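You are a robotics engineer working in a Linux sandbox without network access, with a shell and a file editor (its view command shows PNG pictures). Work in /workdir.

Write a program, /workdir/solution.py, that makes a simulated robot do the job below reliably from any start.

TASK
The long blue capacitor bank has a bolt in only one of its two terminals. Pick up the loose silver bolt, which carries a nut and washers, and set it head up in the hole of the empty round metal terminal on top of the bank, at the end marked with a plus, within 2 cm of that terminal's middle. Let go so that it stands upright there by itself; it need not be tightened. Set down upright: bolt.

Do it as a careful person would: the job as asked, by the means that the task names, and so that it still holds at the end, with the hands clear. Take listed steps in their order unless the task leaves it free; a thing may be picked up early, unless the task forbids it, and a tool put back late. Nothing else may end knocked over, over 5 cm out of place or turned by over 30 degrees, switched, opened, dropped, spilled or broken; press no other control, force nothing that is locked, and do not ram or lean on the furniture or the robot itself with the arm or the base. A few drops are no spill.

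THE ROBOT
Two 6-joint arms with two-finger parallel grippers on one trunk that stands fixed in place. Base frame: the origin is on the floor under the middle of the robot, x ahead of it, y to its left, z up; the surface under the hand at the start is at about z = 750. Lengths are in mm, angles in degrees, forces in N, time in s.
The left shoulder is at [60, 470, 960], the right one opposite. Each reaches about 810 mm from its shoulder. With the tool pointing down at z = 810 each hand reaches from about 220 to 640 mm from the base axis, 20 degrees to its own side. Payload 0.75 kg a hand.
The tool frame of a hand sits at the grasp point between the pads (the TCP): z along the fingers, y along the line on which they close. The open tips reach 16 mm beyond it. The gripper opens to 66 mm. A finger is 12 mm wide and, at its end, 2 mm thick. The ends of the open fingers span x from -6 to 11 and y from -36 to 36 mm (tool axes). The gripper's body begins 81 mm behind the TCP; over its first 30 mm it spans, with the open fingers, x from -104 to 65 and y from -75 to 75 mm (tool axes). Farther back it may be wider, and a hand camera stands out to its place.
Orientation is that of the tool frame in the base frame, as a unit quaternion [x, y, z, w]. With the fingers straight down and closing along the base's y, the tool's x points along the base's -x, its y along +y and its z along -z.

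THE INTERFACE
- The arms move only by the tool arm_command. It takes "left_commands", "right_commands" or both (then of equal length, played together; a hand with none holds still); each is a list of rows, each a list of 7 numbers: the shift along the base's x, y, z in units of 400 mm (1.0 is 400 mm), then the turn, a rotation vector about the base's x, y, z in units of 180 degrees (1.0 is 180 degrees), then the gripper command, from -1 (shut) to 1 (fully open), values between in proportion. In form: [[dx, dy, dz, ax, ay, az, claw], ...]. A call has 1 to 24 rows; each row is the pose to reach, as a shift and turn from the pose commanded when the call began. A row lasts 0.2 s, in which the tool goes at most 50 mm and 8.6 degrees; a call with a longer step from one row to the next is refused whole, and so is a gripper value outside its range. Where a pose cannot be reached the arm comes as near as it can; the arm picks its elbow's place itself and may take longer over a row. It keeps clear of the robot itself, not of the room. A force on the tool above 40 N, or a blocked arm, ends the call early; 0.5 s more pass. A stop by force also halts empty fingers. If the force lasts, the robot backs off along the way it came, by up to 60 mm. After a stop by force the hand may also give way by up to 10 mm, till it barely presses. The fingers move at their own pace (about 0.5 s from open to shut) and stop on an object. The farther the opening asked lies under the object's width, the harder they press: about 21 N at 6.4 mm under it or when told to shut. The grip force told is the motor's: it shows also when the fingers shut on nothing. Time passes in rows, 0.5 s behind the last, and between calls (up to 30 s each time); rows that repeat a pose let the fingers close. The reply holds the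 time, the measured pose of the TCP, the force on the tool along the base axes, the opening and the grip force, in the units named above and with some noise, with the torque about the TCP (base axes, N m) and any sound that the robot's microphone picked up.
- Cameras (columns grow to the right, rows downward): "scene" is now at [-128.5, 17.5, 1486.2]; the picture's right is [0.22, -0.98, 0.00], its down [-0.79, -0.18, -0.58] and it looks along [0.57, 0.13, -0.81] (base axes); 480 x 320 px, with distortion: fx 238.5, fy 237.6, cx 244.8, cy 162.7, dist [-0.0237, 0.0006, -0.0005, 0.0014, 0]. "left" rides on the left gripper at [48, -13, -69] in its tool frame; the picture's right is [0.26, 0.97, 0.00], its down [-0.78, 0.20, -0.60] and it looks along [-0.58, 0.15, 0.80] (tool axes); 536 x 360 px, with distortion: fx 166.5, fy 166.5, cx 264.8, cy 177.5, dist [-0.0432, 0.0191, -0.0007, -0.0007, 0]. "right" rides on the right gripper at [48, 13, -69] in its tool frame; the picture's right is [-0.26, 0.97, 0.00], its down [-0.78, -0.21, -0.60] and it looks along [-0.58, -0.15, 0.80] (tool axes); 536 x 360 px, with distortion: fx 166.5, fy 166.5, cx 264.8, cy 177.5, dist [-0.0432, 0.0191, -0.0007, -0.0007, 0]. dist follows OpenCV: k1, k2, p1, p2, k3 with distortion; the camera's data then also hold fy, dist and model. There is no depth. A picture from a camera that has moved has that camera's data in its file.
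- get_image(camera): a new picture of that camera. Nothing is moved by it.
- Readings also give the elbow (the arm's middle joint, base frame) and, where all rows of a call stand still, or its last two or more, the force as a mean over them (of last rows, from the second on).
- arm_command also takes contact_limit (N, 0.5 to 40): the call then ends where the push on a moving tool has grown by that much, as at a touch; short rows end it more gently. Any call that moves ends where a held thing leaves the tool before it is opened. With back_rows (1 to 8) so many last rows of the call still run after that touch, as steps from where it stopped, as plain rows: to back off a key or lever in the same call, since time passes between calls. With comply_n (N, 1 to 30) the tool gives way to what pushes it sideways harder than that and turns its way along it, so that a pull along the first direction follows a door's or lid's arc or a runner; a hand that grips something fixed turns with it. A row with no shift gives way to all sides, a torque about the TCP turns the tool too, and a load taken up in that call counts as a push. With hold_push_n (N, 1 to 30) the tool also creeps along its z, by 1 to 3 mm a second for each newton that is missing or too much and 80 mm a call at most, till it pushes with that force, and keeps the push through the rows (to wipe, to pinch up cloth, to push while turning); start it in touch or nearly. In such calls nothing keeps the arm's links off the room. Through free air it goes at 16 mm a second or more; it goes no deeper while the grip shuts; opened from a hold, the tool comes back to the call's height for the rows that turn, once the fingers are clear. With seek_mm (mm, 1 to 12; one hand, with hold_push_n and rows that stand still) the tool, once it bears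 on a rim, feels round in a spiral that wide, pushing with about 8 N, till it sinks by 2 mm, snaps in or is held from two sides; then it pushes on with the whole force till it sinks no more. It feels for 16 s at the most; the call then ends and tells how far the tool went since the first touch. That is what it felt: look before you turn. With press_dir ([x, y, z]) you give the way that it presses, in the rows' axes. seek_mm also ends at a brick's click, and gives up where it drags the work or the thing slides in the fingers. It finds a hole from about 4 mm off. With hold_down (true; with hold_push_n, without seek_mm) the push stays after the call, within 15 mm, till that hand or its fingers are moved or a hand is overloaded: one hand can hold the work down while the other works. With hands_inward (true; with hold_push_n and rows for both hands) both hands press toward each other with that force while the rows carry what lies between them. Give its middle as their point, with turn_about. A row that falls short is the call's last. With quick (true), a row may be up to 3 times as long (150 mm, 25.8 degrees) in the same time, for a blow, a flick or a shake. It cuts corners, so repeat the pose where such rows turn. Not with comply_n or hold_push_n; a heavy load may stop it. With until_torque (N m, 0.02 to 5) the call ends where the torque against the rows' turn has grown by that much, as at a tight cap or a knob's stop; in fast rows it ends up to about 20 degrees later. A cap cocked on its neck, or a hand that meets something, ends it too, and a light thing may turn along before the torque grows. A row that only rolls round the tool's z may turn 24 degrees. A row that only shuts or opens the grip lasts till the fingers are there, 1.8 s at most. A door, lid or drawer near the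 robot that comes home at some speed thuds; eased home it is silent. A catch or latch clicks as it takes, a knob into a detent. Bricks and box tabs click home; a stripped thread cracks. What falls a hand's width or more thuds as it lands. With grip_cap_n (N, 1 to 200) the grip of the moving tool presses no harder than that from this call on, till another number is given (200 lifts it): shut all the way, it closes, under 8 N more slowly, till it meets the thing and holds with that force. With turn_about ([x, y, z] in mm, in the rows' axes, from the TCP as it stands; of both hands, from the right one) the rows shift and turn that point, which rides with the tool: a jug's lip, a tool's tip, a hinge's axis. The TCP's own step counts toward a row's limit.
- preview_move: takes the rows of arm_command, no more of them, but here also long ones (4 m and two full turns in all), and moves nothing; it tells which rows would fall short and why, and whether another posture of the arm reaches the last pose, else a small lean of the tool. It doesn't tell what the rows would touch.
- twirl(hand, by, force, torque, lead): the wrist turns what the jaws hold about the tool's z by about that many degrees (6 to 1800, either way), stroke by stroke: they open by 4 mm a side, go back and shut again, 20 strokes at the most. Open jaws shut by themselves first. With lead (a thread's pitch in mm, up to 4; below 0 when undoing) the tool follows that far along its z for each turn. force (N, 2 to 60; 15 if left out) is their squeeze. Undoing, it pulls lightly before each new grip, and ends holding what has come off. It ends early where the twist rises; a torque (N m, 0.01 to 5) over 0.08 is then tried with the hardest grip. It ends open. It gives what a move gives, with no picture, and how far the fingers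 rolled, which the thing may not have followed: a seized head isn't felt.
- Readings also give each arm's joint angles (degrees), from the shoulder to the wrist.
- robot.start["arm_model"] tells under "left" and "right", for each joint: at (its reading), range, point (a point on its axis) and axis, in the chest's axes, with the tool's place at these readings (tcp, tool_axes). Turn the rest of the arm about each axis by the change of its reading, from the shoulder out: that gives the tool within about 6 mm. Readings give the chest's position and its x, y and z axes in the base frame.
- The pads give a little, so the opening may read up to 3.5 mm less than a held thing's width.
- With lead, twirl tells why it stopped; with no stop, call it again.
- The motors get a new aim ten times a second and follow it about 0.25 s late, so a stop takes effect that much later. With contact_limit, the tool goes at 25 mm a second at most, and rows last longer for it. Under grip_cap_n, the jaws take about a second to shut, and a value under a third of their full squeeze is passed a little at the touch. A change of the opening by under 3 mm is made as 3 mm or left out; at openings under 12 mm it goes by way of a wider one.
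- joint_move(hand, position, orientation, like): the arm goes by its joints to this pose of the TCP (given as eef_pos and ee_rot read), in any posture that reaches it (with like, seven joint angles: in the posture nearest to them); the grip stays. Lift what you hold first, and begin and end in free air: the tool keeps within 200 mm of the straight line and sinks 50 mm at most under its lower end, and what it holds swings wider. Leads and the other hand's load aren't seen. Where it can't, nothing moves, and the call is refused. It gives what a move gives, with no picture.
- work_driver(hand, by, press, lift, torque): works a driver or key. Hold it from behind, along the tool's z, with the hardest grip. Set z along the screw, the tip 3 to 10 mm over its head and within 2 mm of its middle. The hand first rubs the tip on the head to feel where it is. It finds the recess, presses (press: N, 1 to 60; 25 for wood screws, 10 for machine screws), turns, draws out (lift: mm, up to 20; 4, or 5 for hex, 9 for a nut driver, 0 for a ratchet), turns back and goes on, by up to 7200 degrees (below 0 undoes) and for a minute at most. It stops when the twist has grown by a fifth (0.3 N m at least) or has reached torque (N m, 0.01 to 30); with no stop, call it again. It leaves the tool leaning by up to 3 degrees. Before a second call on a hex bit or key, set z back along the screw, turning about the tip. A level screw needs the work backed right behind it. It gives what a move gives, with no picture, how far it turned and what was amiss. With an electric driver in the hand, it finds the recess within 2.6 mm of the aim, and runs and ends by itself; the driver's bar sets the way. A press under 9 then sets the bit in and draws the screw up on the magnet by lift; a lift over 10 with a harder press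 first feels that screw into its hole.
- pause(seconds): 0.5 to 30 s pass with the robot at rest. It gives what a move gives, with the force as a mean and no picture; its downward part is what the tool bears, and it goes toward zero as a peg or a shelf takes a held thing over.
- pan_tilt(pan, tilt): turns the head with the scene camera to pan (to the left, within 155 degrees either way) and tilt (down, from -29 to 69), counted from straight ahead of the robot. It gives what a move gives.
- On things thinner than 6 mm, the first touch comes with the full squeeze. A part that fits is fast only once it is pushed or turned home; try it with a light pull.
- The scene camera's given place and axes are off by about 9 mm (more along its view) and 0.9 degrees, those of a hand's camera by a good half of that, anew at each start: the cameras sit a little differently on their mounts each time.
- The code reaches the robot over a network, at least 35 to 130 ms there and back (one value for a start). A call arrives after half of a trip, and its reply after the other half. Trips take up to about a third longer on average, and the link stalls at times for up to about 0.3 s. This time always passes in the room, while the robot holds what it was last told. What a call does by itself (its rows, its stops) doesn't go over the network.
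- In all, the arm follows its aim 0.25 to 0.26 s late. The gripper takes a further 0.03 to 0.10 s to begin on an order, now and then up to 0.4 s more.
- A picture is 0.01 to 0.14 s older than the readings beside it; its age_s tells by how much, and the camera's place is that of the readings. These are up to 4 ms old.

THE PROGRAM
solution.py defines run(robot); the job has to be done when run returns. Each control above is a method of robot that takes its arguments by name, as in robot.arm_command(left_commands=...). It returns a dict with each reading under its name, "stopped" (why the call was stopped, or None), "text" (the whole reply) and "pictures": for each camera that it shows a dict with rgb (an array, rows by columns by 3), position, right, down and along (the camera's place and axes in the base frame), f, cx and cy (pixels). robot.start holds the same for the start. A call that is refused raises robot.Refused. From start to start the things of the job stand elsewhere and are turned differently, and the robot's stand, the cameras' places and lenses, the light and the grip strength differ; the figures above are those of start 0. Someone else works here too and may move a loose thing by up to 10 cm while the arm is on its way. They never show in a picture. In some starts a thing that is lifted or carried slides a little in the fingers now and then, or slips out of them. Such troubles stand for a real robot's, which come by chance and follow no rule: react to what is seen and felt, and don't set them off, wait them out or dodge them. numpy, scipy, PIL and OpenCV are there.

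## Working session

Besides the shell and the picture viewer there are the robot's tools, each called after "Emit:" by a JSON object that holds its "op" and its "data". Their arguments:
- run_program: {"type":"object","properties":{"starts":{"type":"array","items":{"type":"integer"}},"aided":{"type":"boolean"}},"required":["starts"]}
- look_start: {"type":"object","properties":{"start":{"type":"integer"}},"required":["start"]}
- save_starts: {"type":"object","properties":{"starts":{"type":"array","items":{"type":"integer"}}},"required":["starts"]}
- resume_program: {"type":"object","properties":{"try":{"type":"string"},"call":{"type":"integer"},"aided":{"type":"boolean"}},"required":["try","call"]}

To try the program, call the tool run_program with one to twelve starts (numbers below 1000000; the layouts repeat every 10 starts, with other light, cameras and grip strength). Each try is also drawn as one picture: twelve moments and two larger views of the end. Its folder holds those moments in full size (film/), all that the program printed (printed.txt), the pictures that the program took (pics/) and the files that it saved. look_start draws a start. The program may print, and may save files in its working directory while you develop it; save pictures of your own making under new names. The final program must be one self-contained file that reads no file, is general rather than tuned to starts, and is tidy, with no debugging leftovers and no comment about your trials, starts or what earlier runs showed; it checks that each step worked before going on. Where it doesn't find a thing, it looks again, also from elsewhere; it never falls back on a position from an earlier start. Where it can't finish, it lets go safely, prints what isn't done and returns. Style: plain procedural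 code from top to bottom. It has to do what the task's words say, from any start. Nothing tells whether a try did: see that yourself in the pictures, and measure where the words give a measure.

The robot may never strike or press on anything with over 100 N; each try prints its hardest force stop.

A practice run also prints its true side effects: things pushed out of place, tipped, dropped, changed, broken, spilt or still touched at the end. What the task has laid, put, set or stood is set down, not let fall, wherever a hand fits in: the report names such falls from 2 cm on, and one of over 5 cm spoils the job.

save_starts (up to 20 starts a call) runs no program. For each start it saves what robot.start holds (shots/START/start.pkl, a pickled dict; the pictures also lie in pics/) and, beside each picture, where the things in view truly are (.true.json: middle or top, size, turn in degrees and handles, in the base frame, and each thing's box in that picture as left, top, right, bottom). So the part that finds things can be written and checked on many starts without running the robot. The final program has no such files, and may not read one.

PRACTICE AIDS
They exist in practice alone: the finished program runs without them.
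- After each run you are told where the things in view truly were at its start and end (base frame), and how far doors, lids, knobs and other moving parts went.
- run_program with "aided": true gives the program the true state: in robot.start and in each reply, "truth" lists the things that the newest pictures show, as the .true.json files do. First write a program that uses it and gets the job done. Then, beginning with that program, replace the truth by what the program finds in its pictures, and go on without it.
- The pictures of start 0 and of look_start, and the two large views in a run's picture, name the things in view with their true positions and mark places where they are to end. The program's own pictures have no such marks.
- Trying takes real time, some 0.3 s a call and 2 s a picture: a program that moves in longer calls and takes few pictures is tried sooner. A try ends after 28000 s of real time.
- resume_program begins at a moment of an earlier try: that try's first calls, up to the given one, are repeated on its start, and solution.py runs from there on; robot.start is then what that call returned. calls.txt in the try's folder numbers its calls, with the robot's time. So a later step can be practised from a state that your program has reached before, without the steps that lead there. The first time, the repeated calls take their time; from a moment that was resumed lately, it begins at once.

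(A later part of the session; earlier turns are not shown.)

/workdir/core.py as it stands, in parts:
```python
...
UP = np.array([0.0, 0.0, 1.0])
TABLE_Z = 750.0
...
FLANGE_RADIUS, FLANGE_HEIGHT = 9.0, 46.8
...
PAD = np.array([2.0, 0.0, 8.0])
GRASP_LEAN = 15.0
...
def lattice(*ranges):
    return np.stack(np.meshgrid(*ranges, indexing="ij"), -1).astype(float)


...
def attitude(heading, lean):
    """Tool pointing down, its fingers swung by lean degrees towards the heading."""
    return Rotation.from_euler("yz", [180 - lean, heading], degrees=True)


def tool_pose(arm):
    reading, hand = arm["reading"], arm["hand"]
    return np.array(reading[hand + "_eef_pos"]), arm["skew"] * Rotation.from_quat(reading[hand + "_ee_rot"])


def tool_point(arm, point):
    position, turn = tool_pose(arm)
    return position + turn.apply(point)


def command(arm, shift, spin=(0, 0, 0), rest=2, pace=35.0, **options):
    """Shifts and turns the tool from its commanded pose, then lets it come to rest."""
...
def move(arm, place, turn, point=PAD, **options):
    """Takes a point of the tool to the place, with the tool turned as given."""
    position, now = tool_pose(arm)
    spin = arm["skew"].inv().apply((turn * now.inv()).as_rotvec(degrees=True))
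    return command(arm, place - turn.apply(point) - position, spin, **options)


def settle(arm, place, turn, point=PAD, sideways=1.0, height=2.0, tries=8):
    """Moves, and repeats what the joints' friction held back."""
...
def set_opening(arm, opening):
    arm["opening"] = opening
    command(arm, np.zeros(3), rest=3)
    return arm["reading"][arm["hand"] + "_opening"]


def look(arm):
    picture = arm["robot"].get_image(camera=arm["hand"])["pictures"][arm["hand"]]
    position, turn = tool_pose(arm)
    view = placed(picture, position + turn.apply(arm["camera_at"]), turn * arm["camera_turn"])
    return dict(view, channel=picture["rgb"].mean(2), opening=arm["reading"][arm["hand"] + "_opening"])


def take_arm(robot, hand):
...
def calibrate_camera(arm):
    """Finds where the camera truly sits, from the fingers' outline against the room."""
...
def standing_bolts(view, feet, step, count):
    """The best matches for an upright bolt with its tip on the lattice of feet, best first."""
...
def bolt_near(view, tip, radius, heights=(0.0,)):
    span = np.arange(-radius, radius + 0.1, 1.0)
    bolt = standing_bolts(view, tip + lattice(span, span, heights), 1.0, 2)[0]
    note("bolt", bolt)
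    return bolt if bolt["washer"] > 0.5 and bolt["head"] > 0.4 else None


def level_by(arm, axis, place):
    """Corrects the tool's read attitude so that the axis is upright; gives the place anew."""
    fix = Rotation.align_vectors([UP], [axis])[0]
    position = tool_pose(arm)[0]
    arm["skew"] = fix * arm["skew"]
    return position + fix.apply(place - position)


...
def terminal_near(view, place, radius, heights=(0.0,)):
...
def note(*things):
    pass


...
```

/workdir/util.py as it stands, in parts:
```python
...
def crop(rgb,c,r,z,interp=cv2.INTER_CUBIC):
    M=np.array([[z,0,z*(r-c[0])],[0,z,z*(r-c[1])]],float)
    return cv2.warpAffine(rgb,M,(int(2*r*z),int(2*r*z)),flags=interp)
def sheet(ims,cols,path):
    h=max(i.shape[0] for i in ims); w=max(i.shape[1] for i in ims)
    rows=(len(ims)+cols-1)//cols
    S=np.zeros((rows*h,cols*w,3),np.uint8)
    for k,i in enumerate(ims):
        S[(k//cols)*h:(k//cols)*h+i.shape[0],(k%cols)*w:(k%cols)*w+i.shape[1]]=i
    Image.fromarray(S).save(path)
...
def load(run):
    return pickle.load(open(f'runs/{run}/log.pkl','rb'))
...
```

```bash
cd /workdir && cat core.py && cat shim.py && ls runs
```

```text
"""Sets the loose flange bolt head up in the empty terminal of the blue capacitor bank."""
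import cv2
import numpy as np
from scipy.ndimage import maximum_filter
from scipy.optimize import least_squares
from scipy.spatial.transform import Rotation

UP = np.array([0.0, 0.0, 1.0])
TABLE_Z = 750.0
BANK_LENGTH, BANK_WIDTH, BANK_HEIGHT = 374.0, 62.0, 135.0
TERMINAL_Z, TERMINAL_RADIUS, TERMINAL_SPAN = TABLE_Z + 143.0, 10.9, 330.0
HOLE_RADIUS, HOLE_DEPTH = 4.1, 8.0
WASHER_RADIUS, WASHER_HEIGHT = 13.87, 9.5
FLANGE_RADIUS, FLANGE_HEIGHT = 9.0, 46.8
HEX_RADIUS, BOLT_LENGTH, SHANK_RADIUS = 6.34, 52.0, 3.8
PAD = np.array([2.0, 0.0, 8.0])
GRASP_LEAN = 15.0


# ---------------------------------------------------------------- pictures

def project(cam, points):
    rel = np.asarray(points, float) - cam["position"]
    depth = np.maximum(rel @ cam["along"], 1.0)
    x, y = rel @ cam["right"] / depth, rel @ cam["down"] / depth
    k1, k2, p1, p2, k3 = cam["dist"]
    r2 = np.minimum(x * x + y * y, 4.0)
    radial = 1 + r2 * (k1 + r2 * (k2 + r2 * k3))
    u = x * radial + 2 * p1 * x * y + p2 * (r2 + 2 * x * x)
    v = y * radial + p1 * (r2 + 2 * y * y) + 2 * p2 * x * y
    return np.stack([cam["f"] * u + cam["cx"], cam["fy"] * v + cam["cy"]], -1)


def placed(picture, position, turn):
    """The picture with its camera put at another place."""
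    right, down, along = turn.as_matrix().T
    return dict(picture, position=position, right=right, down=down, along=along)


def sample(image, pixels):
    flat = pixels.reshape(-1, 2).astype(np.float32)
    grid = np.pad(flat, ((0, -len(flat) % 1024), (0, 0))).reshape(-1, 1024, 2)
    values = cv2.remap(image, grid, None, cv2.INTER_LINEAR, borderMode=cv2.BORDER_CONSTANT)
    return values.reshape(grid.size // 2, -1)[:len(flat)].reshape(pixels.shape[:-1] + image.shape[2:])


def gradient(channel, blur):
    smooth = cv2.GaussianBlur(channel.astype(np.float32), (0, 0), blur)
    return np.dstack([cv2.Scharr(smooth, cv2.CV_32F, 1, 0), cv2.Scharr(smooth, cv2.CV_32F, 0, 1)]) / 32


def lattice(*ranges):
    return np.stack(np.meshgrid(*ranges, indexing="ij"), -1).astype(float)


def tilted(angles):
    return Rotation.from_rotvec([angles[0], angles[1], 0.0], degrees=True)


# An outline is an array with one row for each of its points: the point, its tangent, a point on
# its inner side, and 1 where that side is the brighter one, -1 where darker, 0 where either.

def arc(radius, height, count, sign, first=0.0, last=360.0):
    angle = np.radians(first + (np.arange(count) + 0.5) / count * (last - first))
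    out = np.stack([np.cos(angle), np.sin(angle), 0 * angle], 1)
    return np.c_[radius * out + height * UP, np.cross(UP, out), radius * out / 2 + height * UP, np.full(count, sign)]


def line(first, last, inner, count, sign):
    first, last = np.array(first, float), np.array(last, float)
    rest = np.r_[(last - first) / np.linalg.norm(last - first), inner, sign]
    return np.c_[np.linspace(first, last, count), np.tile(rest, (count, 1))]


def moved(outline, matrix, shift):
    return np.c_[outline[:, 0:3] @ matrix.T + shift, outline[:, 3:6] @ matrix.T,
                 outline[:, 6:9] @ matrix.T + shift, outline[:, 9]]


def outline_pixels(cam, outline, shifts=0.0):
    """The outline's pixels, and their normals towards the inner side."""
    points = outline[:, 0:3] + shifts
    pixels = project(cam, points)
    run = project(cam, points + 0.1 * outline[:, 3:6]) - pixels
    normals = np.stack([-run[..., 1], run[..., 0]], -1) / (np.linalg.norm(run, axis=-1, keepdims=True) + 1e-9)
    inward = project(cam, outline[:, 6:9] + shifts) - pixels
    return pixels, normals * np.sign((inward * normals).sum(-1, keepdims=True))


def match_scores(cam, channel, outline, shifts, blur):
    """How well the outline lies on edges (at most 1) at each of the shifts."""
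    grad = gradient(channel, blur)
    grad /= np.linalg.norm(grad, axis=2, keepdims=True) + 5 / blur
    flat = shifts.reshape(-1, 1, 3)
    scores = []
    for chunk in np.array_split(flat, 1 + len(flat) // 4000):
        pixels, normals = outline_pixels(cam, outline, chunk)
        across = (sample(grad, pixels) * normals).sum(-1)
        scores.append(np.where(outline[:, 9] == 0, np.abs(across), across * outline[:, 9]).mean(-1))
    return np.concatenate(scores).reshape(shifts.shape[:-1])


def nearest_edges(cam, grad, outline, reach):
    """The strongest edge across each point of the outline, its normal and a weight for it."""
    pixels, normals = outline_pixels(cam, outline)
    steps = np.arange(-reach, reach + 0.01, 0.25)
    found = sample(grad, pixels[:, None] + steps[:, None] * normals[:, None])
    across = (found * normals[:, None]).sum(-1)
    strength = np.where(outline[:, 9:] == 0, np.abs(across), np.maximum(across * outline[:, 9:], 0))
    strength *= across ** 2 / ((found ** 2).sum(-1) + 1e-6)
    best, peak = strength.argmax(1), strength.max(1)
    crest = np.maximum(strength - 0.7 * peak[:, None], 0) * (np.abs(steps - steps[best][:, None]) < 1.6)
    offsets = (crest * steps).sum(1) / (crest.sum(1) + 1e-9)
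    weights = peak / (peak + 8) * (best > 0) * (best < len(steps) - 1)
    return pixels + offsets[:, None] * normals, normals, weights


def fit_outline(shots, shape, guess, spread):
    """Fits shape(values, shot), a camera and an outline, to the edges in the shots' channels.

    Gives the values, and for each point of the outlines whether an edge bears it out."""
    grads = [gradient(shot["channel"], 0.7) for shot in shots]
    values = guess = np.array(guess, float)

    def misses(trial, edges):
        parts = []
        for shot, (pixels, normals, _) in zip(shots, edges):
            cam, outline = shape(trial, shot)
            parts.append(((project(cam, outline[:, :3]) - pixels) * normals).sum(1))
        return np.concatenate(parts)

    for reach in (3.5, 2.5, 2.0, 2.0):
        edges = []
        for shot, grad in zip(shots, grads):
            cam, outline = shape(values, shot)
            edges.append(nearest_edges(cam, grad, outline, reach))
        weights = np.concatenate([found[2] for found in edges])
        values = least_squares(lambda trial: np.r_[weights * misses(trial, edges), 0.3 * (trial - guess) / spread],
                               values, loss="cauchy", f_scale=0.15 * reach, max_nfev=20, ftol=1e-4).x
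    return values, (np.abs(misses(values, edges)) < 0.7) & (weights > 0.25)


# ---------------------------------------------------------------- moving

def attitude(heading, lean):
    """Tool pointing down, its fingers swung by lean degrees towards the heading."""
    return Rotation.from_euler("yz", [180 - lean, heading], degrees=True)


def tool_pose(arm):
    reading, hand = arm["reading"], arm["hand"]
    return np.array(reading[hand + "_eef_pos"]), arm["skew"] * Rotation.from_quat(reading[hand + "_ee_rot"])


def tool_point(arm, point):
    position, turn = tool_pose(arm)
    return position + turn.apply(point)


def command(arm, shift, spin=(0, 0, 0), rest=2, pace=35.0, **options):
    """Shifts and turns the tool from its commanded pose, then lets it come to rest."""
    count = int(max(np.linalg.norm(shift) / pace, np.linalg.norm(spin) / 7)) + 1
    whole = np.r_[np.array(shift) / 400, np.array(spin) / 180]
    shares = [min(k / count, 1.0) for k in range(count + rest + 1)]
    for first in range(0, count + rest, 24):
        rows = [[*((share - shares[first]) * whole), arm["opening"] / 33 - 1] for share in shares[first + 1:first + 25]]
        arm["reading"] = arm["robot"].arm_command(**{arm["hand"] + "_commands": rows}, **options)
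        if arm["reading"]["stopped"]:
            return False
    return True


def move(arm, place, turn, point=PAD, **options):
    """Takes a point of the tool to the place, with the tool turned as given."""
    position, now = tool_pose(arm)
    spin = arm["skew"].inv().apply((turn * now.inv()).as_rotvec(degrees=True))
    return command(arm, place - turn.apply(point) - position, spin, **options)


def settle(arm, place, turn, point=PAD, sideways=1.0, height=2.0, tries=8):
    """Moves, and repeats what the joints' friction held back."""
    for _ in range(tries):
        if not move(arm, place, turn, point):
            return False
        miss = place - tool_point(arm, point)
        if np.hypot(*miss[:2]) < sideways and abs(miss[2]) < height:
            return True
    return False


def set_opening(arm, opening):
    arm["opening"] = opening
    command(arm, np.zeros(3), rest=3)
    return arm["reading"][arm["hand"] + "_opening"]


def look(arm):
    picture = arm["robot"].get_image(camera=arm["hand"])["pictures"][arm["hand"]]
    position, turn = tool_pose(arm)
    view = placed(picture, position + turn.apply(arm["camera_at"]), turn * arm["camera_turn"])
    return dict(view, channel=picture["rgb"].mean(2), opening=arm["reading"][arm["hand"] + "_opening"])


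def take_arm(robot, hand):
    arm = {"robot": robot, "hand": hand, "reading": robot.start, "opening": 66.0, "skew": Rotation.identity()}
    picture = robot.start["pictures"][hand]
    position, turn = tool_pose(arm)
    arm["camera_at"] = turn.inv().apply(picture["position"] - position)
    arm["camera_turn"] = turn.inv() * Rotation.from_matrix(np.c_[picture["right"], picture["down"], picture["along"]])
    return arm


# ---------------------------------------------------------------- the hand camera's mount

def finger_outline(opening):
    inner = [2.5, 3.0, 0.0]
    finger = np.vstack([line([-3.1, 0.16, 14], [-16.1, 3.83, -22], inner, 18, -1),
                        line([7.77, 2.81, 14], [11.73, 11.75, -6], inner, 14, -1),
                        line([-0.4, -0.05, 16], [5.4, -0.05, 16], inner, 5, -1)])
    return np.vstack([moved(finger, np.diag([1.0, side, 1.0]), [0, side * opening / 2, 0]) for side in (-1, 1)])


def fit_mount(shots, at, turn):
    def shape(values, shot):
        cam = placed(shot, at + values[:3], Rotation.from_rotvec(values[3:], degrees=True) * turn)
        return cam, finger_outline(shot["opening"])

    shifts = lattice(*[np.arange(-18, 19, 1.5)] * 3)
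    scores = sum(match_scores(placed(shot, at, turn), shot["channel"], finger_outline(shot["opening"]), -shifts, 2.0)
                 for shot in shots)
    guess = np.r_[shifts.reshape(-1, 3)[scores.argmax()], 0, 0, 0]
    values, borne = fit_outline(shots, shape, guess, [5, 5, 5, 0.5, 0.5, 0.5])
    return at + values[:3], Rotation.from_rotvec(values[3:], degrees=True) * turn, borne.mean()


def calibrate_camera(arm):
    """Finds where the camera truly sits, from the fingers' outline against the room."""
    for heading, lean in ((-20, 55), (0, 45), (-35, 35)):
        move(arm, np.array([430.0, 120.0, 1090.0]), attitude(heading, lean))
        shots = []
        for opening in (40.0, 66.0):
            set_opening(arm, opening)
            shots.append(look(arm))
        at, turn, support = fit_mount(shots, arm["camera_at"], arm["camera_turn"])
        note("mount", at, support)
        if support > 0.75:
            arm["camera_at"], arm["camera_turn"] = at, turn
            return True
    return False


# ---------------------------------------------------------------- the bolt

def hexagon(yaw):
    side = line([HEX_RADIUS, -2, BOLT_LENGTH], [HEX_RADIUS, 2, BOLT_LENGTH], BOLT_LENGTH * UP, 4, 1)
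    turns = Rotation.from_euler("z", yaw + np.arange(0, 360, 60)[:, None], degrees=True).as_matrix()
    return np.vstack([moved(side, matrix, 0.0) for matrix in turns])


BOLT_BODY = np.vstack([arc(WASHER_RADIUS, WASHER_HEIGHT, 20, 1, 32, 147),
                       arc(WASHER_RADIUS, WASHER_HEIGHT, 20, 1, -147, -32),
                       arc(FLANGE_RADIUS, FLANGE_HEIGHT, 14, 0, -95, 95),
                       line([0, SHANK_RADIUS, 20], [0, SHANK_RADIUS, 30], 25 * UP, 5, -1),
                       line([0, -SHANK_RADIUS, 20], [0, -SHANK_RADIUS, 30], 25 * UP, 5, -1)])


def facing(view, place, axis):
    """Axes with z along the given axis and x towards the camera."""
    side = np.cross(axis, view["position"] - place)
    side /= np.linalg.norm(side)
    return np.c_[np.cross(side, axis), side, axis]


def fit_bolt(view, tip, axis):
    base = facing(view, tip, axis)

    def pose(values):
        direction = base @ tilted(values[3:5]).apply(UP)
        return values[:3], direction

    def shape(values, shot):
        foot, direction = pose(values)
        return shot, moved(np.vstack([BOLT_BODY, hexagon(values[5])]), facing(shot, foot, direction), foot)

    yaws = np.arange(0, 60, 10.0)
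    scores = [match_scores(view, view["channel"], moved(hexagon(yaw), base, 0.0), tip[None], 0.8) for yaw in yaws]
    values, borne = fit_outline([view], shape, np.r_[tip, 0, 0, yaws[np.argmax(scores)]], [10, 10, 10, 8, 8, 30])
    tip, axis = pose(values)
    return {"tip": tip, "axis": axis, "washer": borne[:40].mean(), "head": borne[-24:].mean(), "support": borne.mean()}


def standing_bolts(view, feet, step, count):
    """The best matches for an upright bolt with its tip on the lattice of feet, best first."""
    washer = match_scores(view, view["channel"], arc(WASHER_RADIUS, WASHER_HEIGHT, 24, 1), feet, 1.3)
    head = match_scores(view, view["channel"], arc(HEX_RADIUS + 0.4, BOLT_LENGTH, 16, 1), feet, 1.3)
    slack = int(np.ceil(6 / step))
    total = washer + maximum_filter(head, (2 * slack + 1, 2 * slack + 1, 1))
    peaks = np.argwhere(total == maximum_filter(total, (2 * slack + 1, 2 * slack + 1, 9)))
    found = []
    for i, j, k in sorted(peaks, key=lambda peak: -total[tuple(peak)])[:count]:
        near = np.s_[max(i - slack, 0):i + slack + 1, max(j - slack, 0):j + slack + 1, k]
        top = feet[near].reshape(-1, 3)[head[near].argmax()] + BOLT_LENGTH * UP
        disc = feet[i, j, k] + WASHER_HEIGHT * UP
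        axis = (top - disc) / np.linalg.norm(top - disc)
        found.append(dict(fit_bolt(view, disc - WASHER_HEIGHT * axis, axis), score=total[i, j, k]))
    return sorted(found, key=lambda bolt: -bolt["support"])


def bolt_near(view, tip, radius, heights=(0.0,)):
    span = np.arange(-radius, radius + 0.1, 1.0)
    bolt = standing_bolts(view, tip + lattice(span, span, heights), 1.0, 2)[0]
    note("bolt", bolt)
    return bolt if bolt["washer"] > 0.5 and bolt["head"] > 0.4 else None


def level_by(arm, axis, place):
    """Corrects the tool's read attitude so that the axis is upright; gives the place anew."""
    fix = Rotation.align_vectors([UP], [axis])[0]
    position = tool_pose(arm)[0]
    arm["skew"] = fix * arm["skew"]
    return position + fix.apply(place - position)


# ---------------------------------------------------------------- the terminal

TERMINAL_FACE = np.vstack([arc(TERMINAL_RADIUS, 0.0, 48, 1), arc(HOLE_RADIUS, 0.0, 12, -1, 90, 270)])


def terminal_near(view, place, radius, heights=(0.0,)):
    view = dict(view, channel=view["rgb"][..., 0])
    span = np.arange(-radius, radius + 0.1, 1.0)
    places = place + lattice(span, span, heights)
    face = moved(TERMINAL_FACE, facing(view, place, UP), 0.0)
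    guess = places.reshape(-1, 3)[match_scores(view, view["channel"], face[::2], places, 1.3).argmax()]

    def shape(values, shot):
        return shot, moved(face, tilted(values[3:]).as_matrix(), values[:3])

    values, borne = fit_outline([view], shape, np.r_[guess, 0, 0], [10, 10, 10, 4, 4])
    terminal = {"middle": values[:3], "axis": tilted(values[3:]).apply(UP), "rim": borne[:48].mean(), "hole": borne[48:].mean()}
    note("terminal", terminal)
    return terminal if terminal["rim"] > 0.6 and terminal["hole"] > 0.4 else None


def note(*things):
    pass


def run(robot):
    truth = {t["name"]: t for t in robot.start["truth"]}
    bank = np.array(truth["supercapacitor bank"]["centre"])
    goal = bank + [-25, 161, 72]
    right = take_arm(robot, "right")
    if tool_pose(right)[0][1] > -350:
        move(right, np.array([330.0, -420.0, 1060.0]), attitude(0, 0))
    arm = take_arm(robot, "left")
    command(arm, max(1130 - tool_pose(arm)[0][2], 0) * UP, rest=0)
    calibrate_camera(arm)

    turn = attitude(0, GRASP_LEAN)
    move(arm, np.array([bank[0] - 110, bank[1], 1000]), turn)
    view = look(arm)
    feet = lattice(np.arange(-150, -30, 1.5), np.arange(-220, 220, 1.5), [0.0]) + [bank[0], bank[1], TABLE_Z]
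    found = standing_bolts(view, feet, 1.5, 4)
    note("survey", found)
    tip = found[0]["tip"]
    tip = view["position"] + (tip - view["position"]) * (TABLE_Z - view["position"][2]) / (tip[2] - view["position"][2])
    set_opening(arm, 44.0)
    for gap, radius, heights in ((110, 25, (-10, 0, 10)), (55, 12, (0,)), (22, 8, (0,)), (0, 6, (0,))):
        settle(arm, tip + (FLANGE_HEIGHT - 1 + gap) * UP, turn, sideways=0.6 + gap / 12, height=1.5 + gap / 6)
        bolt = bolt_near(look(arm), tip, radius, heights)
        tip = level_by(arm, bolt["axis"], bolt["tip"]) if gap > 30 else bolt["tip"]
        note("gap", gap, tip + (FLANGE_HEIGHT - 1) * UP - tool_point(arm, PAD))
    settle(arm, tip + (FLANGE_HEIGHT - 1) * UP, turn, sideways=0.5, height=2.0)
    set_opening(arm, 26.0)
    bolt_near(look(arm), tip, 5)
    note("opening", set_opening(arm, 0.0))
    bolt = bolt_near(look(arm), tip, 5)
    position, now = tool_pose(arm)
    held = now.inv().apply(tip - position)
    move(arm, tip + 40 * UP, turn, held)
    bolt_near(look(arm), tool_point(arm, held), 5)
    move(arm, tip + 225 * UP, turn, held)
    bolt_near(look(arm), tool_point(arm, held), 5)
    settle(arm, goal + 60 * UP, turn, held, 4, 8)
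    view = look(arm)
    terminal = terminal_near(view, goal, 30, (-10, 0, 10))
    goal = terminal["middle"]
    aims = []
    for offset in ([0, 32, 30], [0, 30, 10], [0, -30, 10]):
        settle(arm, goal + offset, turn, held, 2, 3)
        view = look(arm)
        bolt = bolt_near(view, tool_point(arm, held), 5)
        terminal = terminal_near(view, goal, 8)
        position, now = tool_pose(arm)
        held = now.inv().apply(bolt["tip"] - position)
        note("held", held, now.inv().apply(bolt["axis"]))
        aims.append(terminal["middle"])
        goal = terminal["middle"]
        if len(aims) == 1:
            turn = Rotation.align_vectors([terminal["axis"]], [bolt["axis"]])[0] * now
    goal = np.mean(aims[1:], 0)
    for gap in (7, 4, 2):
        settle(arm, goal + gap * UP, turn, held, 0.3 if gap < 7 else 0.6, 1.5)
        note("miss", tool_point(arm, held) - goal)
    look(arm)
    for _ in range(7):
        move(arm, np.r_[goal[:2], tool_point(arm, held)[2] - 2], turn, held)
        note("miss", tool_point(arm, held) - goal, arm["reading"]["left_force"])
        if tool_point(arm, held)[2] < goal[2] - 6.5:
            break
    bolt_near(look(arm), tool_point(arm, held), 5)
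    set_opening(arm, 40.0)
    bolt_near(look(arm), tool_point(arm, held), 5)
    command(arm, 90 * UP)
    bolt_near(look(arm), goal - 8 * UP, 8)


# ---- development recorder
import pickle as _pk, traceback as _tb, time as _time
_LOG, _LINES, _LAST = [], [], {}
def _fmt(x):
    if isinstance(x, dict): return "{" + " ".join(f"{k}={_fmt(v)}" for k, v in x.items()) + "}"
    if isinstance(x, (list, tuple, np.ndarray)): return "[" + " ".join(_fmt(v) for v in x) + "]"
    if isinstance(x, (float, np.floating)): return f"{x:.3f}" if abs(x) < 1 else f"{x:.1f}"
    return str(x)
def note(*things):
    _LINES.append(f"#{_LAST.get('n',0)} v{len(_LOG)-1} " + " ".join(_fmt(t) for t in things))
_look = look
def look(arm):
    v = _look(arm)
    _LOG.append(({k: x for k, x in v.items() if k != "channel"}, tool_pose(arm)[0], tool_pose(arm)[1].as_quat(), _LAST.get("truth"), _LAST.get("n")))
    return v
class _Rec:
    def __init__(s, robot): s._r = robot; s.start = robot.start; s.Refused = robot.Refused
    def __getattr__(s, name):
        f = getattr(s._r, name)
        def call(**kw):
            r = f(**kw); _LAST["n"] = _LAST.get("n", 0) + 1
            if r.get("stopped"): note("STOPPED", r["stopped"])
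            for l in r.get("text", "").split("\n"):
                if l and not l.startswith(("left", "right", "clock", "chest", "head", "taken")): note("TEXT", l[:200])
            if "truth" in r and name == "get_image":
                T = {t["name"]: t for t in r["truth"] if t["name"].startswith("plus")}
                _LAST["truth"] = T
                b = T.get("plus terminal bolt"); w = T.get("plus terminal washer") or T.get("plus terminal nut")
                note("   truth", b and (b["centre"], b["tilt"], b["foot_top_z"]), w and (w["axis"], w["now"]))
            return r
        return call
_run = run
def run(robot):
    try: _run(_Rec(robot))
    except Exception: _LINES.append(_tb.format_exc()); print("CRASH", _tb.format_exc()[-300:])
    finally:
        open("notes.txt", "w").write("\n".join(_LINES) + "\n"); _pk.dump(_LOG, open("log.pkl", "wb"))
002_start4
003_start0
004_start0
004_start1
004_start2
004_start3
004_start4
004_start5
004_start6
004_start7
004_start8
004_start9
005_start1
006_start15
006_start3
007_start1
```

```bash
cd /workdir && cat util.py dev.py && ls runs/007_start1 runs/007_start1/pics && cat runs/007_start1/notes.txt && cat runs/007_start1/calls.txt
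```

```text
import numpy as np, cv2, json, pickle
from PIL import Image
def project(cam,P):
    P=np.atleast_2d(np.asarray(P,float))-np.asarray(cam['position'],float)
    x=P@np.asarray(cam['right'])/(P@np.asarray(cam['along'])); y=P@np.asarray(cam['down'])/(P@np.asarray(cam['along']))
    k1,k2,p1,p2,k3=cam['dist']; r2=x*x+y*y; s=1+k1*r2+k2*r2*r2+k3*r2**3
    xd=x*s+2*p1*x*y+p2*(r2+2*x*x); yd=y*s+p1*(r2+2*y*y)+2*p2*x*y
    return np.stack([cam['f']*xd+cam['cx'],cam['fy']*yd+cam['cy']],-1)
def crop(rgb,c,r,z,interp=cv2.INTER_CUBIC):
    M=np.array([[z,0,z*(r-c[0])],[0,z,z*(r-c[1])]],float)
    return cv2.warpAffine(rgb,M,(int(2*r*z),int(2*r*z)),flags=interp)
def sheet(ims,cols,path):
    h=max(i.shape[0] for i in ims); w=max(i.shape[1] for i in ims)
    rows=(len(ims)+cols-1)//cols
    S=np.zeros((rows*h,cols*w,3),np.uint8)
    for k,i in enumerate(ims):
        S[(k//cols)*h:(k//cols)*h+i.shape[0],(k%cols)*w:(k%cols)*w+i.shape[1]]=i
    Image.fromarray(S).save(path)
def ray(cam,uv):
    K=np.array([[cam['f'],0,cam['cx']],[0,cam['fy'],cam['cy']],[0,0,1]])
    n=cv2.undistortPointsIter(np.asarray(uv,float).reshape(-1,1,2),K,np.asarray(cam['dist'],float),None,None,(3,30,1e-6)).reshape(-1,2)
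    d=n[:,:1]*cam['right']+n[:,1:]*cam['down']+cam['along']
    return d/np.linalg.norm(d,axis=1,keepdims=True)
def onplane(cam,uv,z):
    d=ray(cam,uv); return cam['position']+d*((z-cam['position'][2])/d[:,2:])
def gam(rgb,g=0.5): return (255*(rgb/255.)**g).astype(np.uint8)
def load(run):
    return pickle.load(open(f'runs/{run}/log.pkl','rb'))
def tag(log,t): return [e for e in log if e[0]==t][0]
from edges import *
import util, pickle
np.set_printoptions(precision=2,suppress=True,linewidth=200)
P0,A0,FG,FQ=pickle.load(open('fba.pkl','rb'))
def worldcam(e,q):
    c=e[1]; r=e[2]; Rt=Rotation.from_quat(r['left_ee_rot']).as_matrix()
    A=Rt@Rotation.from_rotvec(q[3:],degrees=True).as_matrix()@A0
    return dict(c,position=r['left_eef_pos']+Rt@(P0+q[:3]+[2.5,0,0]),right=A[:,0],down=A[:,1],along=A[:,2])
def ring(c,Rm,r,h,n=48,a0=0,a1=360):
    a=np.radians(np.linspace(a0,a1,n,endpoint=False)); 
    p=np.stack([r*np.cos(a),r*np.sin(a),h+0*a],1); t=np.stack([-np.sin(a),np.cos(a),0*a],1); i=p*[0.5,0.5,1]
    return c+p@Rm.T,t@Rm.T,c+i@Rm.T
def tiltm(t): return Rotation.from_rotvec([t[0],t[1],0],degrees=True).as_matrix()
def overlay(c,px,cen,r,z,col=(0,255,0)):
    im=util.crop(c['rgb'],cen,r,z)
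    for u in px: cv2.circle(im,(int(round(z*(u[0]-cen[0]+r))),int(round(z*(u[1]-cen[1]+r)))),1,col,-1)
    return im
runs/007_start1:
calls.txt
film
film.png
log.pkl
notes.txt
pics
printed.txt
solution.py

runs/007_start1/pics:
000_left.json
000_left.png
000_right.json
000_right.png
000_scene.json
000_scene.png
006_left.json
006_left.png
008_left.json
008_left.png
011_left.json
011_left.png
014_left.json
014_left.png
017_left.json
017_left.png
019_left.json
019_left.png
#5 v-1    truth [[302.0 -20.0 776.0] 0 [750.0 802.0]] None
#7 v0    truth [[302.0 -20.0 776.0] 0 [750.0 802.0]] None
#7 v1 mount [44.9 -9.4 -71.1] 1.0
#9 v1    truth [[302.0 -20.0 776.0] 0 [750.0 802.0]] [[0.000 0.000 1.0] -0.200]
#9 v2 survey [{tip=[301.8 -18.3 744.4] axis=[0.029 0.016 0.999] washer=0.975 head=1.0 support=0.886 score=1.3} {tip=[300.9 2.6 776.2] axis=[-0.178 0.011 0.984] washer=0.450 head=0.333 support=0.318 score=1.0} {tip=[299.1 -147.6 772.1] axis=[0.110 -0.014 0.994] washer=0.250 head=0.417 support=0.261 score=0.813} {tip=[271.9 28.8 799.3] axis=[-0.018 -0.018 1.000] washer=0.250 head=0.292 support=0.239 score=0.771}]
#12 v2    truth [[302.0 -20.0 776.0] 0 [750.0 802.0]] [[0.000 0.000 1.0] -0.200]
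#12 v3 bolt {tip=[300.6 -17.2 747.4] axis=[0.022 0.005 1.000] washer=0.825 head=1.0 support=0.841 score=1.3}
#12 v3 gap 110 [5.2 0.399 -110.5]
#14 v3    truth [[302.0 -20.0 776.0] 0 [750.0 802.0]] [[0.000 0.000 1.0] -0.200]
#14 v4 bolt {tip=[304.6 -16.1 747.8] axis=[0.005 0.002 1.000] washer=0.950 head=1.0 support=0.932 score=1.4}
#14 v4 gap 55 [0.091 2.6 -59.2]
#16 v4    truth [[302.0 -20.0 776.0] 0 [750.0 802.0]] [[0.000 0.000 1.0] -0.200]
#16 v5 bolt {tip=[307.6 -15.5 745.2] axis=[-0.004 -0.000 1.000] washer=0.475 head=0.375 support=0.523 score=0.668}
Traceback (most recent call last):
  File "solution.py", line 452, in run
    try: _run(_Rec(robot))
         ~~~~^^^^^^^^^^^^^
  File "solution.py", line 372, in run
    tip = level_by(arm, bolt["axis"], bolt["tip"]) if gap > 30 else bolt["tip"]
                                                                    ~~~~^^^^^^^
TypeError: 'NoneType' object is not subscriptable

1 3.2 s arm_command
2 4.1 s arm_command
3 6.9 s arm_command
4 8.5 s arm_command
5 8.6 s get_image
6 10.3 s arm_command
7 10.4 s get_image
8 13.2 s arm_command
9 13.3 s get_image
10 15.3 s arm_command
11 17.2 s arm_command
12 17.2 s get_image
13 18.8 s arm_command
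14 18.9 s get_image
15 20.4 s arm_command
16 20.5 s get_image
```

```bash
cd /workdir && cat > see.py <<'EOF'
import sys, pickle, numpy as np, cv2, util
from PIL import Image
def show(run, idx, out='/tmp/see.png', cols=2, z=1.0, g=0.7):
    L=pickle.load(open(f'runs/{run}/log.pkl','rb'))
    ims=[]
    for i in idx:
        im=util.gam(L[i][0]['rgb'],g)
        if z!=1: im=cv2.resize(im,None,fx=z,fy=z,interpolation=cv2.INTER_CUBIC)
        cv2.putText(im,f'v{i}',(5,20),0,0.6,(255,255,0),2)
        ims.append(im)
    util.sheet(ims,cols,out)
if __name__=='__main__':
    show(sys.argv[1],[int(a) for a in sys.argv[2].split(',')],cols=int(sys.argv[3]) if len(sys.argv)>3 else 2,z=float(sys.argv[4]) if len(sys.argv)>4 else 1.0)
EOF
python see.py 007_start1 2,3,4,5 2 1.4
```

```text
(no output)
```

View /tmp/see.png

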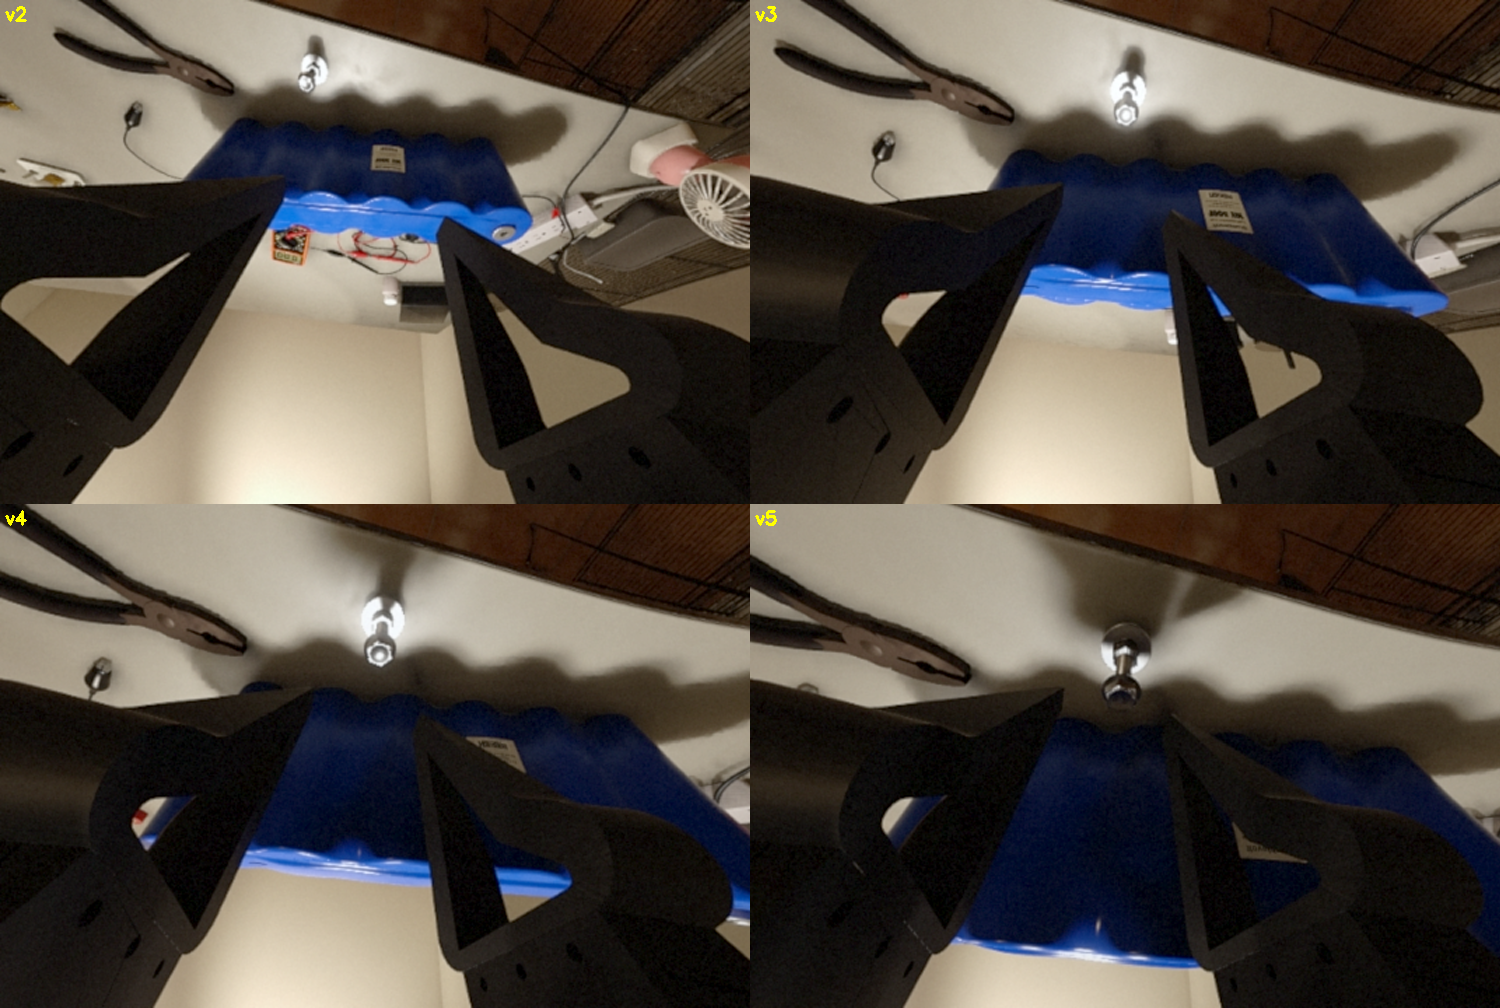

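```bash
cd /workdir && cat > zoom.py <<'EOF'
import sys, pickle, numpy as np, cv2, util
import core
def zoom(run, items, out='/tmp/see.png', cols=4, r=40, z=5, g=0.6):
    L=pickle.load(open(f'runs/{run}/log.pkl','rb'))
    ims=[]
    for i,c in items:
        im=util.crop(util.gam(L[i][0]['rgb'],g),c,r,z)
        cv2.putText(im,f'v{i}',(5,20),0,0.6,(255,255,0),2)
        ims.append(im)
    util.sheet(ims,cols,out)
EOF
python -c "
from zoom import *
zoom('007_start1',[(3,(270,70)),(4,(272,90)),(5,(267,115))],cols=3,r=45,z=6)"
```

```text
(no output)
```

View /tmp/see.png

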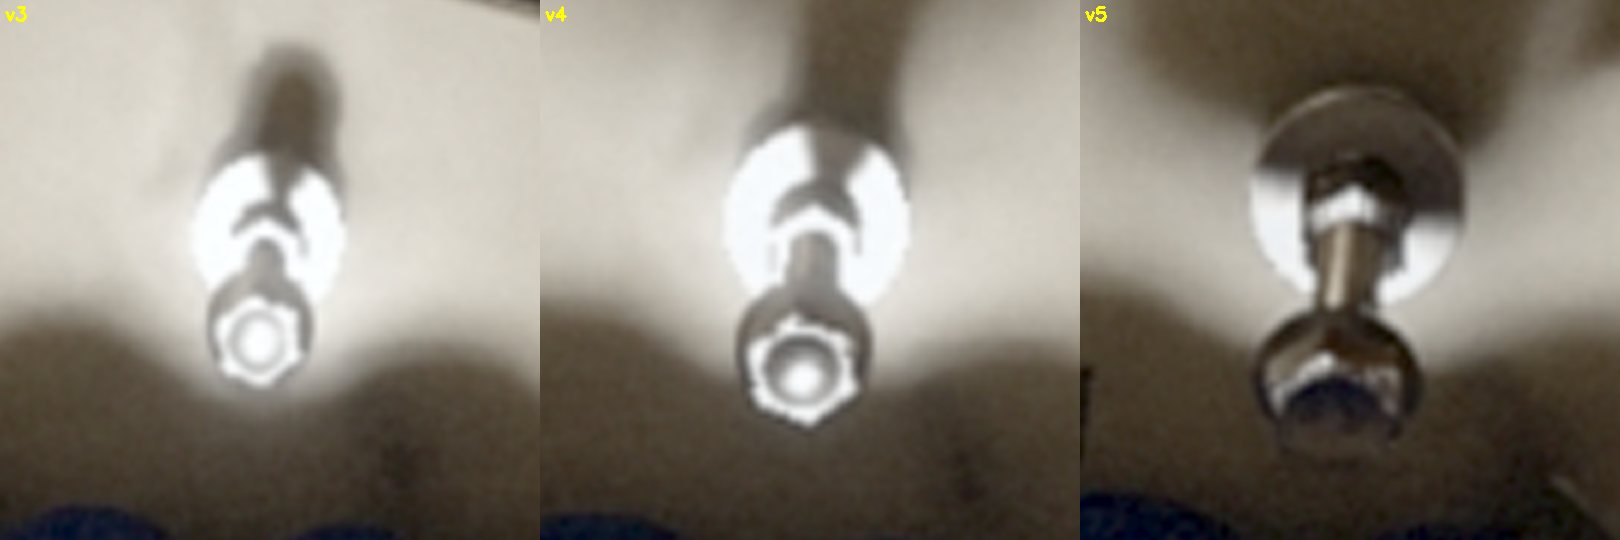

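```bash
cd /workdir && python - <<'EOF'
s=open('core.py').read()
head=s[:s.index('def run(robot):')]
open('lib.py','w').write(head)
EOF
cat > exp.py <<'EOF'
def run(robot):
    truth = {t["name"]: t for t in robot.start["truth"]}
    bank = np.array(truth["supercapacitor bank"]["centre"])
    goal = bank + [-25, 161, 72]
    right = take_arm(robot, "right")
    if tool_pose(right)[0][1] > -350:
        move(right, np.array([330.0, -420.0, 1060.0]), attitude(0, 0))
    arm = take_arm(robot, "left")
    command(arm, max(1130 - tool_pose(arm)[0][2], 0) * UP, rest=0)
    calibrate_camera(arm)

    turn = attitude(0, GRASP_LEAN)
    move(arm, np.array([bank[0] - 110, bank[1], 1000]), turn)
    view = look(arm)
    feet = lattice(np.arange(-150, -30, 1.5), np.arange(-220, 220, 1.5), [0.0]) + [bank[0], bank[1], TABLE_Z]
    found = standing_bolts(view, feet, 1.5, 4)
    note("survey", found)
    tip = found[0]["tip"]
    tip = view["position"] + (tip - view["position"]) * (TABLE_Z - view["position"][2]) / (tip[2] - view["position"][2])
    set_opening(arm, 44.0)
    for gap, radius, heights in ((110, 25, (-10, 0, 10)), (60, 12, (0,)), (40, 8, (0,)), (20, 8, (0,)), (0, 6, (0,))):
        settle(arm, tip + (FLANGE_HEIGHT - 1 + gap) * UP, turn, sideways=0.6 + gap / 12, height=1.5 + gap / 6)
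        bolt = bolt_near(look(arm), tip, radius, heights)
        if bolt and bolt["support"] > 0.75:
            tip = level_by(arm, bolt["axis"], bolt["tip"]) if gap > 30 else bolt["tip"]
        note("gap", gap, tip + (FLANGE_HEIGHT - 1) * UP - tool_point(arm, PAD))
    settle(arm, tip + (FLANGE_HEIGHT - 1) * UP, turn, sideways=0.5, height=2.0)
    set_opening(arm, 26.0)
    bolt_near(look(arm), tip, 5)
    note("opening", set_opening(arm, 0.0), arm["reading"]["left_gripper_force"])
    bolt = bolt_near(look(arm), tip, 5)
    position, now = tool_pose(arm)
    held = now.inv().apply(tip - position)
    note("held", held)
    move(arm, tip + 40 * UP, turn, held)
    bolt_near(look(arm), tool_point(arm, held), 5)
    move(arm, tip + 225 * UP, turn, held)
    note("opening", arm["reading"]["left_opening"])
    bolt_near(look(arm), tool_point(arm, held), 5)
    settle(arm, goal + 60 * UP, turn, held, 4, 8)
    note("opening", arm["reading"]["left_opening"])
    view = look(arm)
    terminal = terminal_near(view, goal, 30, (-10, 0, 10))
    goal = terminal["middle"]
    aims = []
    for offset in ([0, 32, 30], [0, 30, 10], [0, -30, 10]):
        settle(arm, goal + offset, turn, held, 2, 3)
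        view = look(arm)
        bolt = bolt_near(view, tool_point(arm, held), 5)
        terminal = terminal_near(view, goal, 8)
        position, now = tool_pose(arm)
        if bolt and bolt["support"] > 0.7:
            held = now.inv().apply(bolt["tip"] - position)
            note("held", held, now.inv().apply(bolt["axis"]))
        if terminal:
            aims.append(terminal["middle"])
            goal = terminal["middle"]
    goal = np.mean(aims[-2:], 0)
    for gap in (7, 4, 2):
        settle(arm, goal + gap * UP, turn, held, 0.3 if gap < 7 else 0.6, 1.5)
        note("miss", tool_point(arm, held) - goal)
    look(arm)
    for _ in range(7):
        move(arm, np.r_[goal[:2], tool_point(arm, held)[2] - 2], turn, held)
        note("miss", tool_point(arm, held) - goal, arm["reading"]["left_force"])
        if tool_point(arm, held)[2] < goal[2] - 6.5:
            break
    bolt_near(look(arm), tool_point(arm, held), 5)
    set_opening(arm, 40.0)
    bolt_near(look(arm), tool_point(arm, held), 5)
    command(arm, 90 * UP)
    bolt_near(look(arm), goal - 8 * UP, 8)
EOF
cat lib.py exp.py shim.py > solution.py
```

```text
(no output)
```

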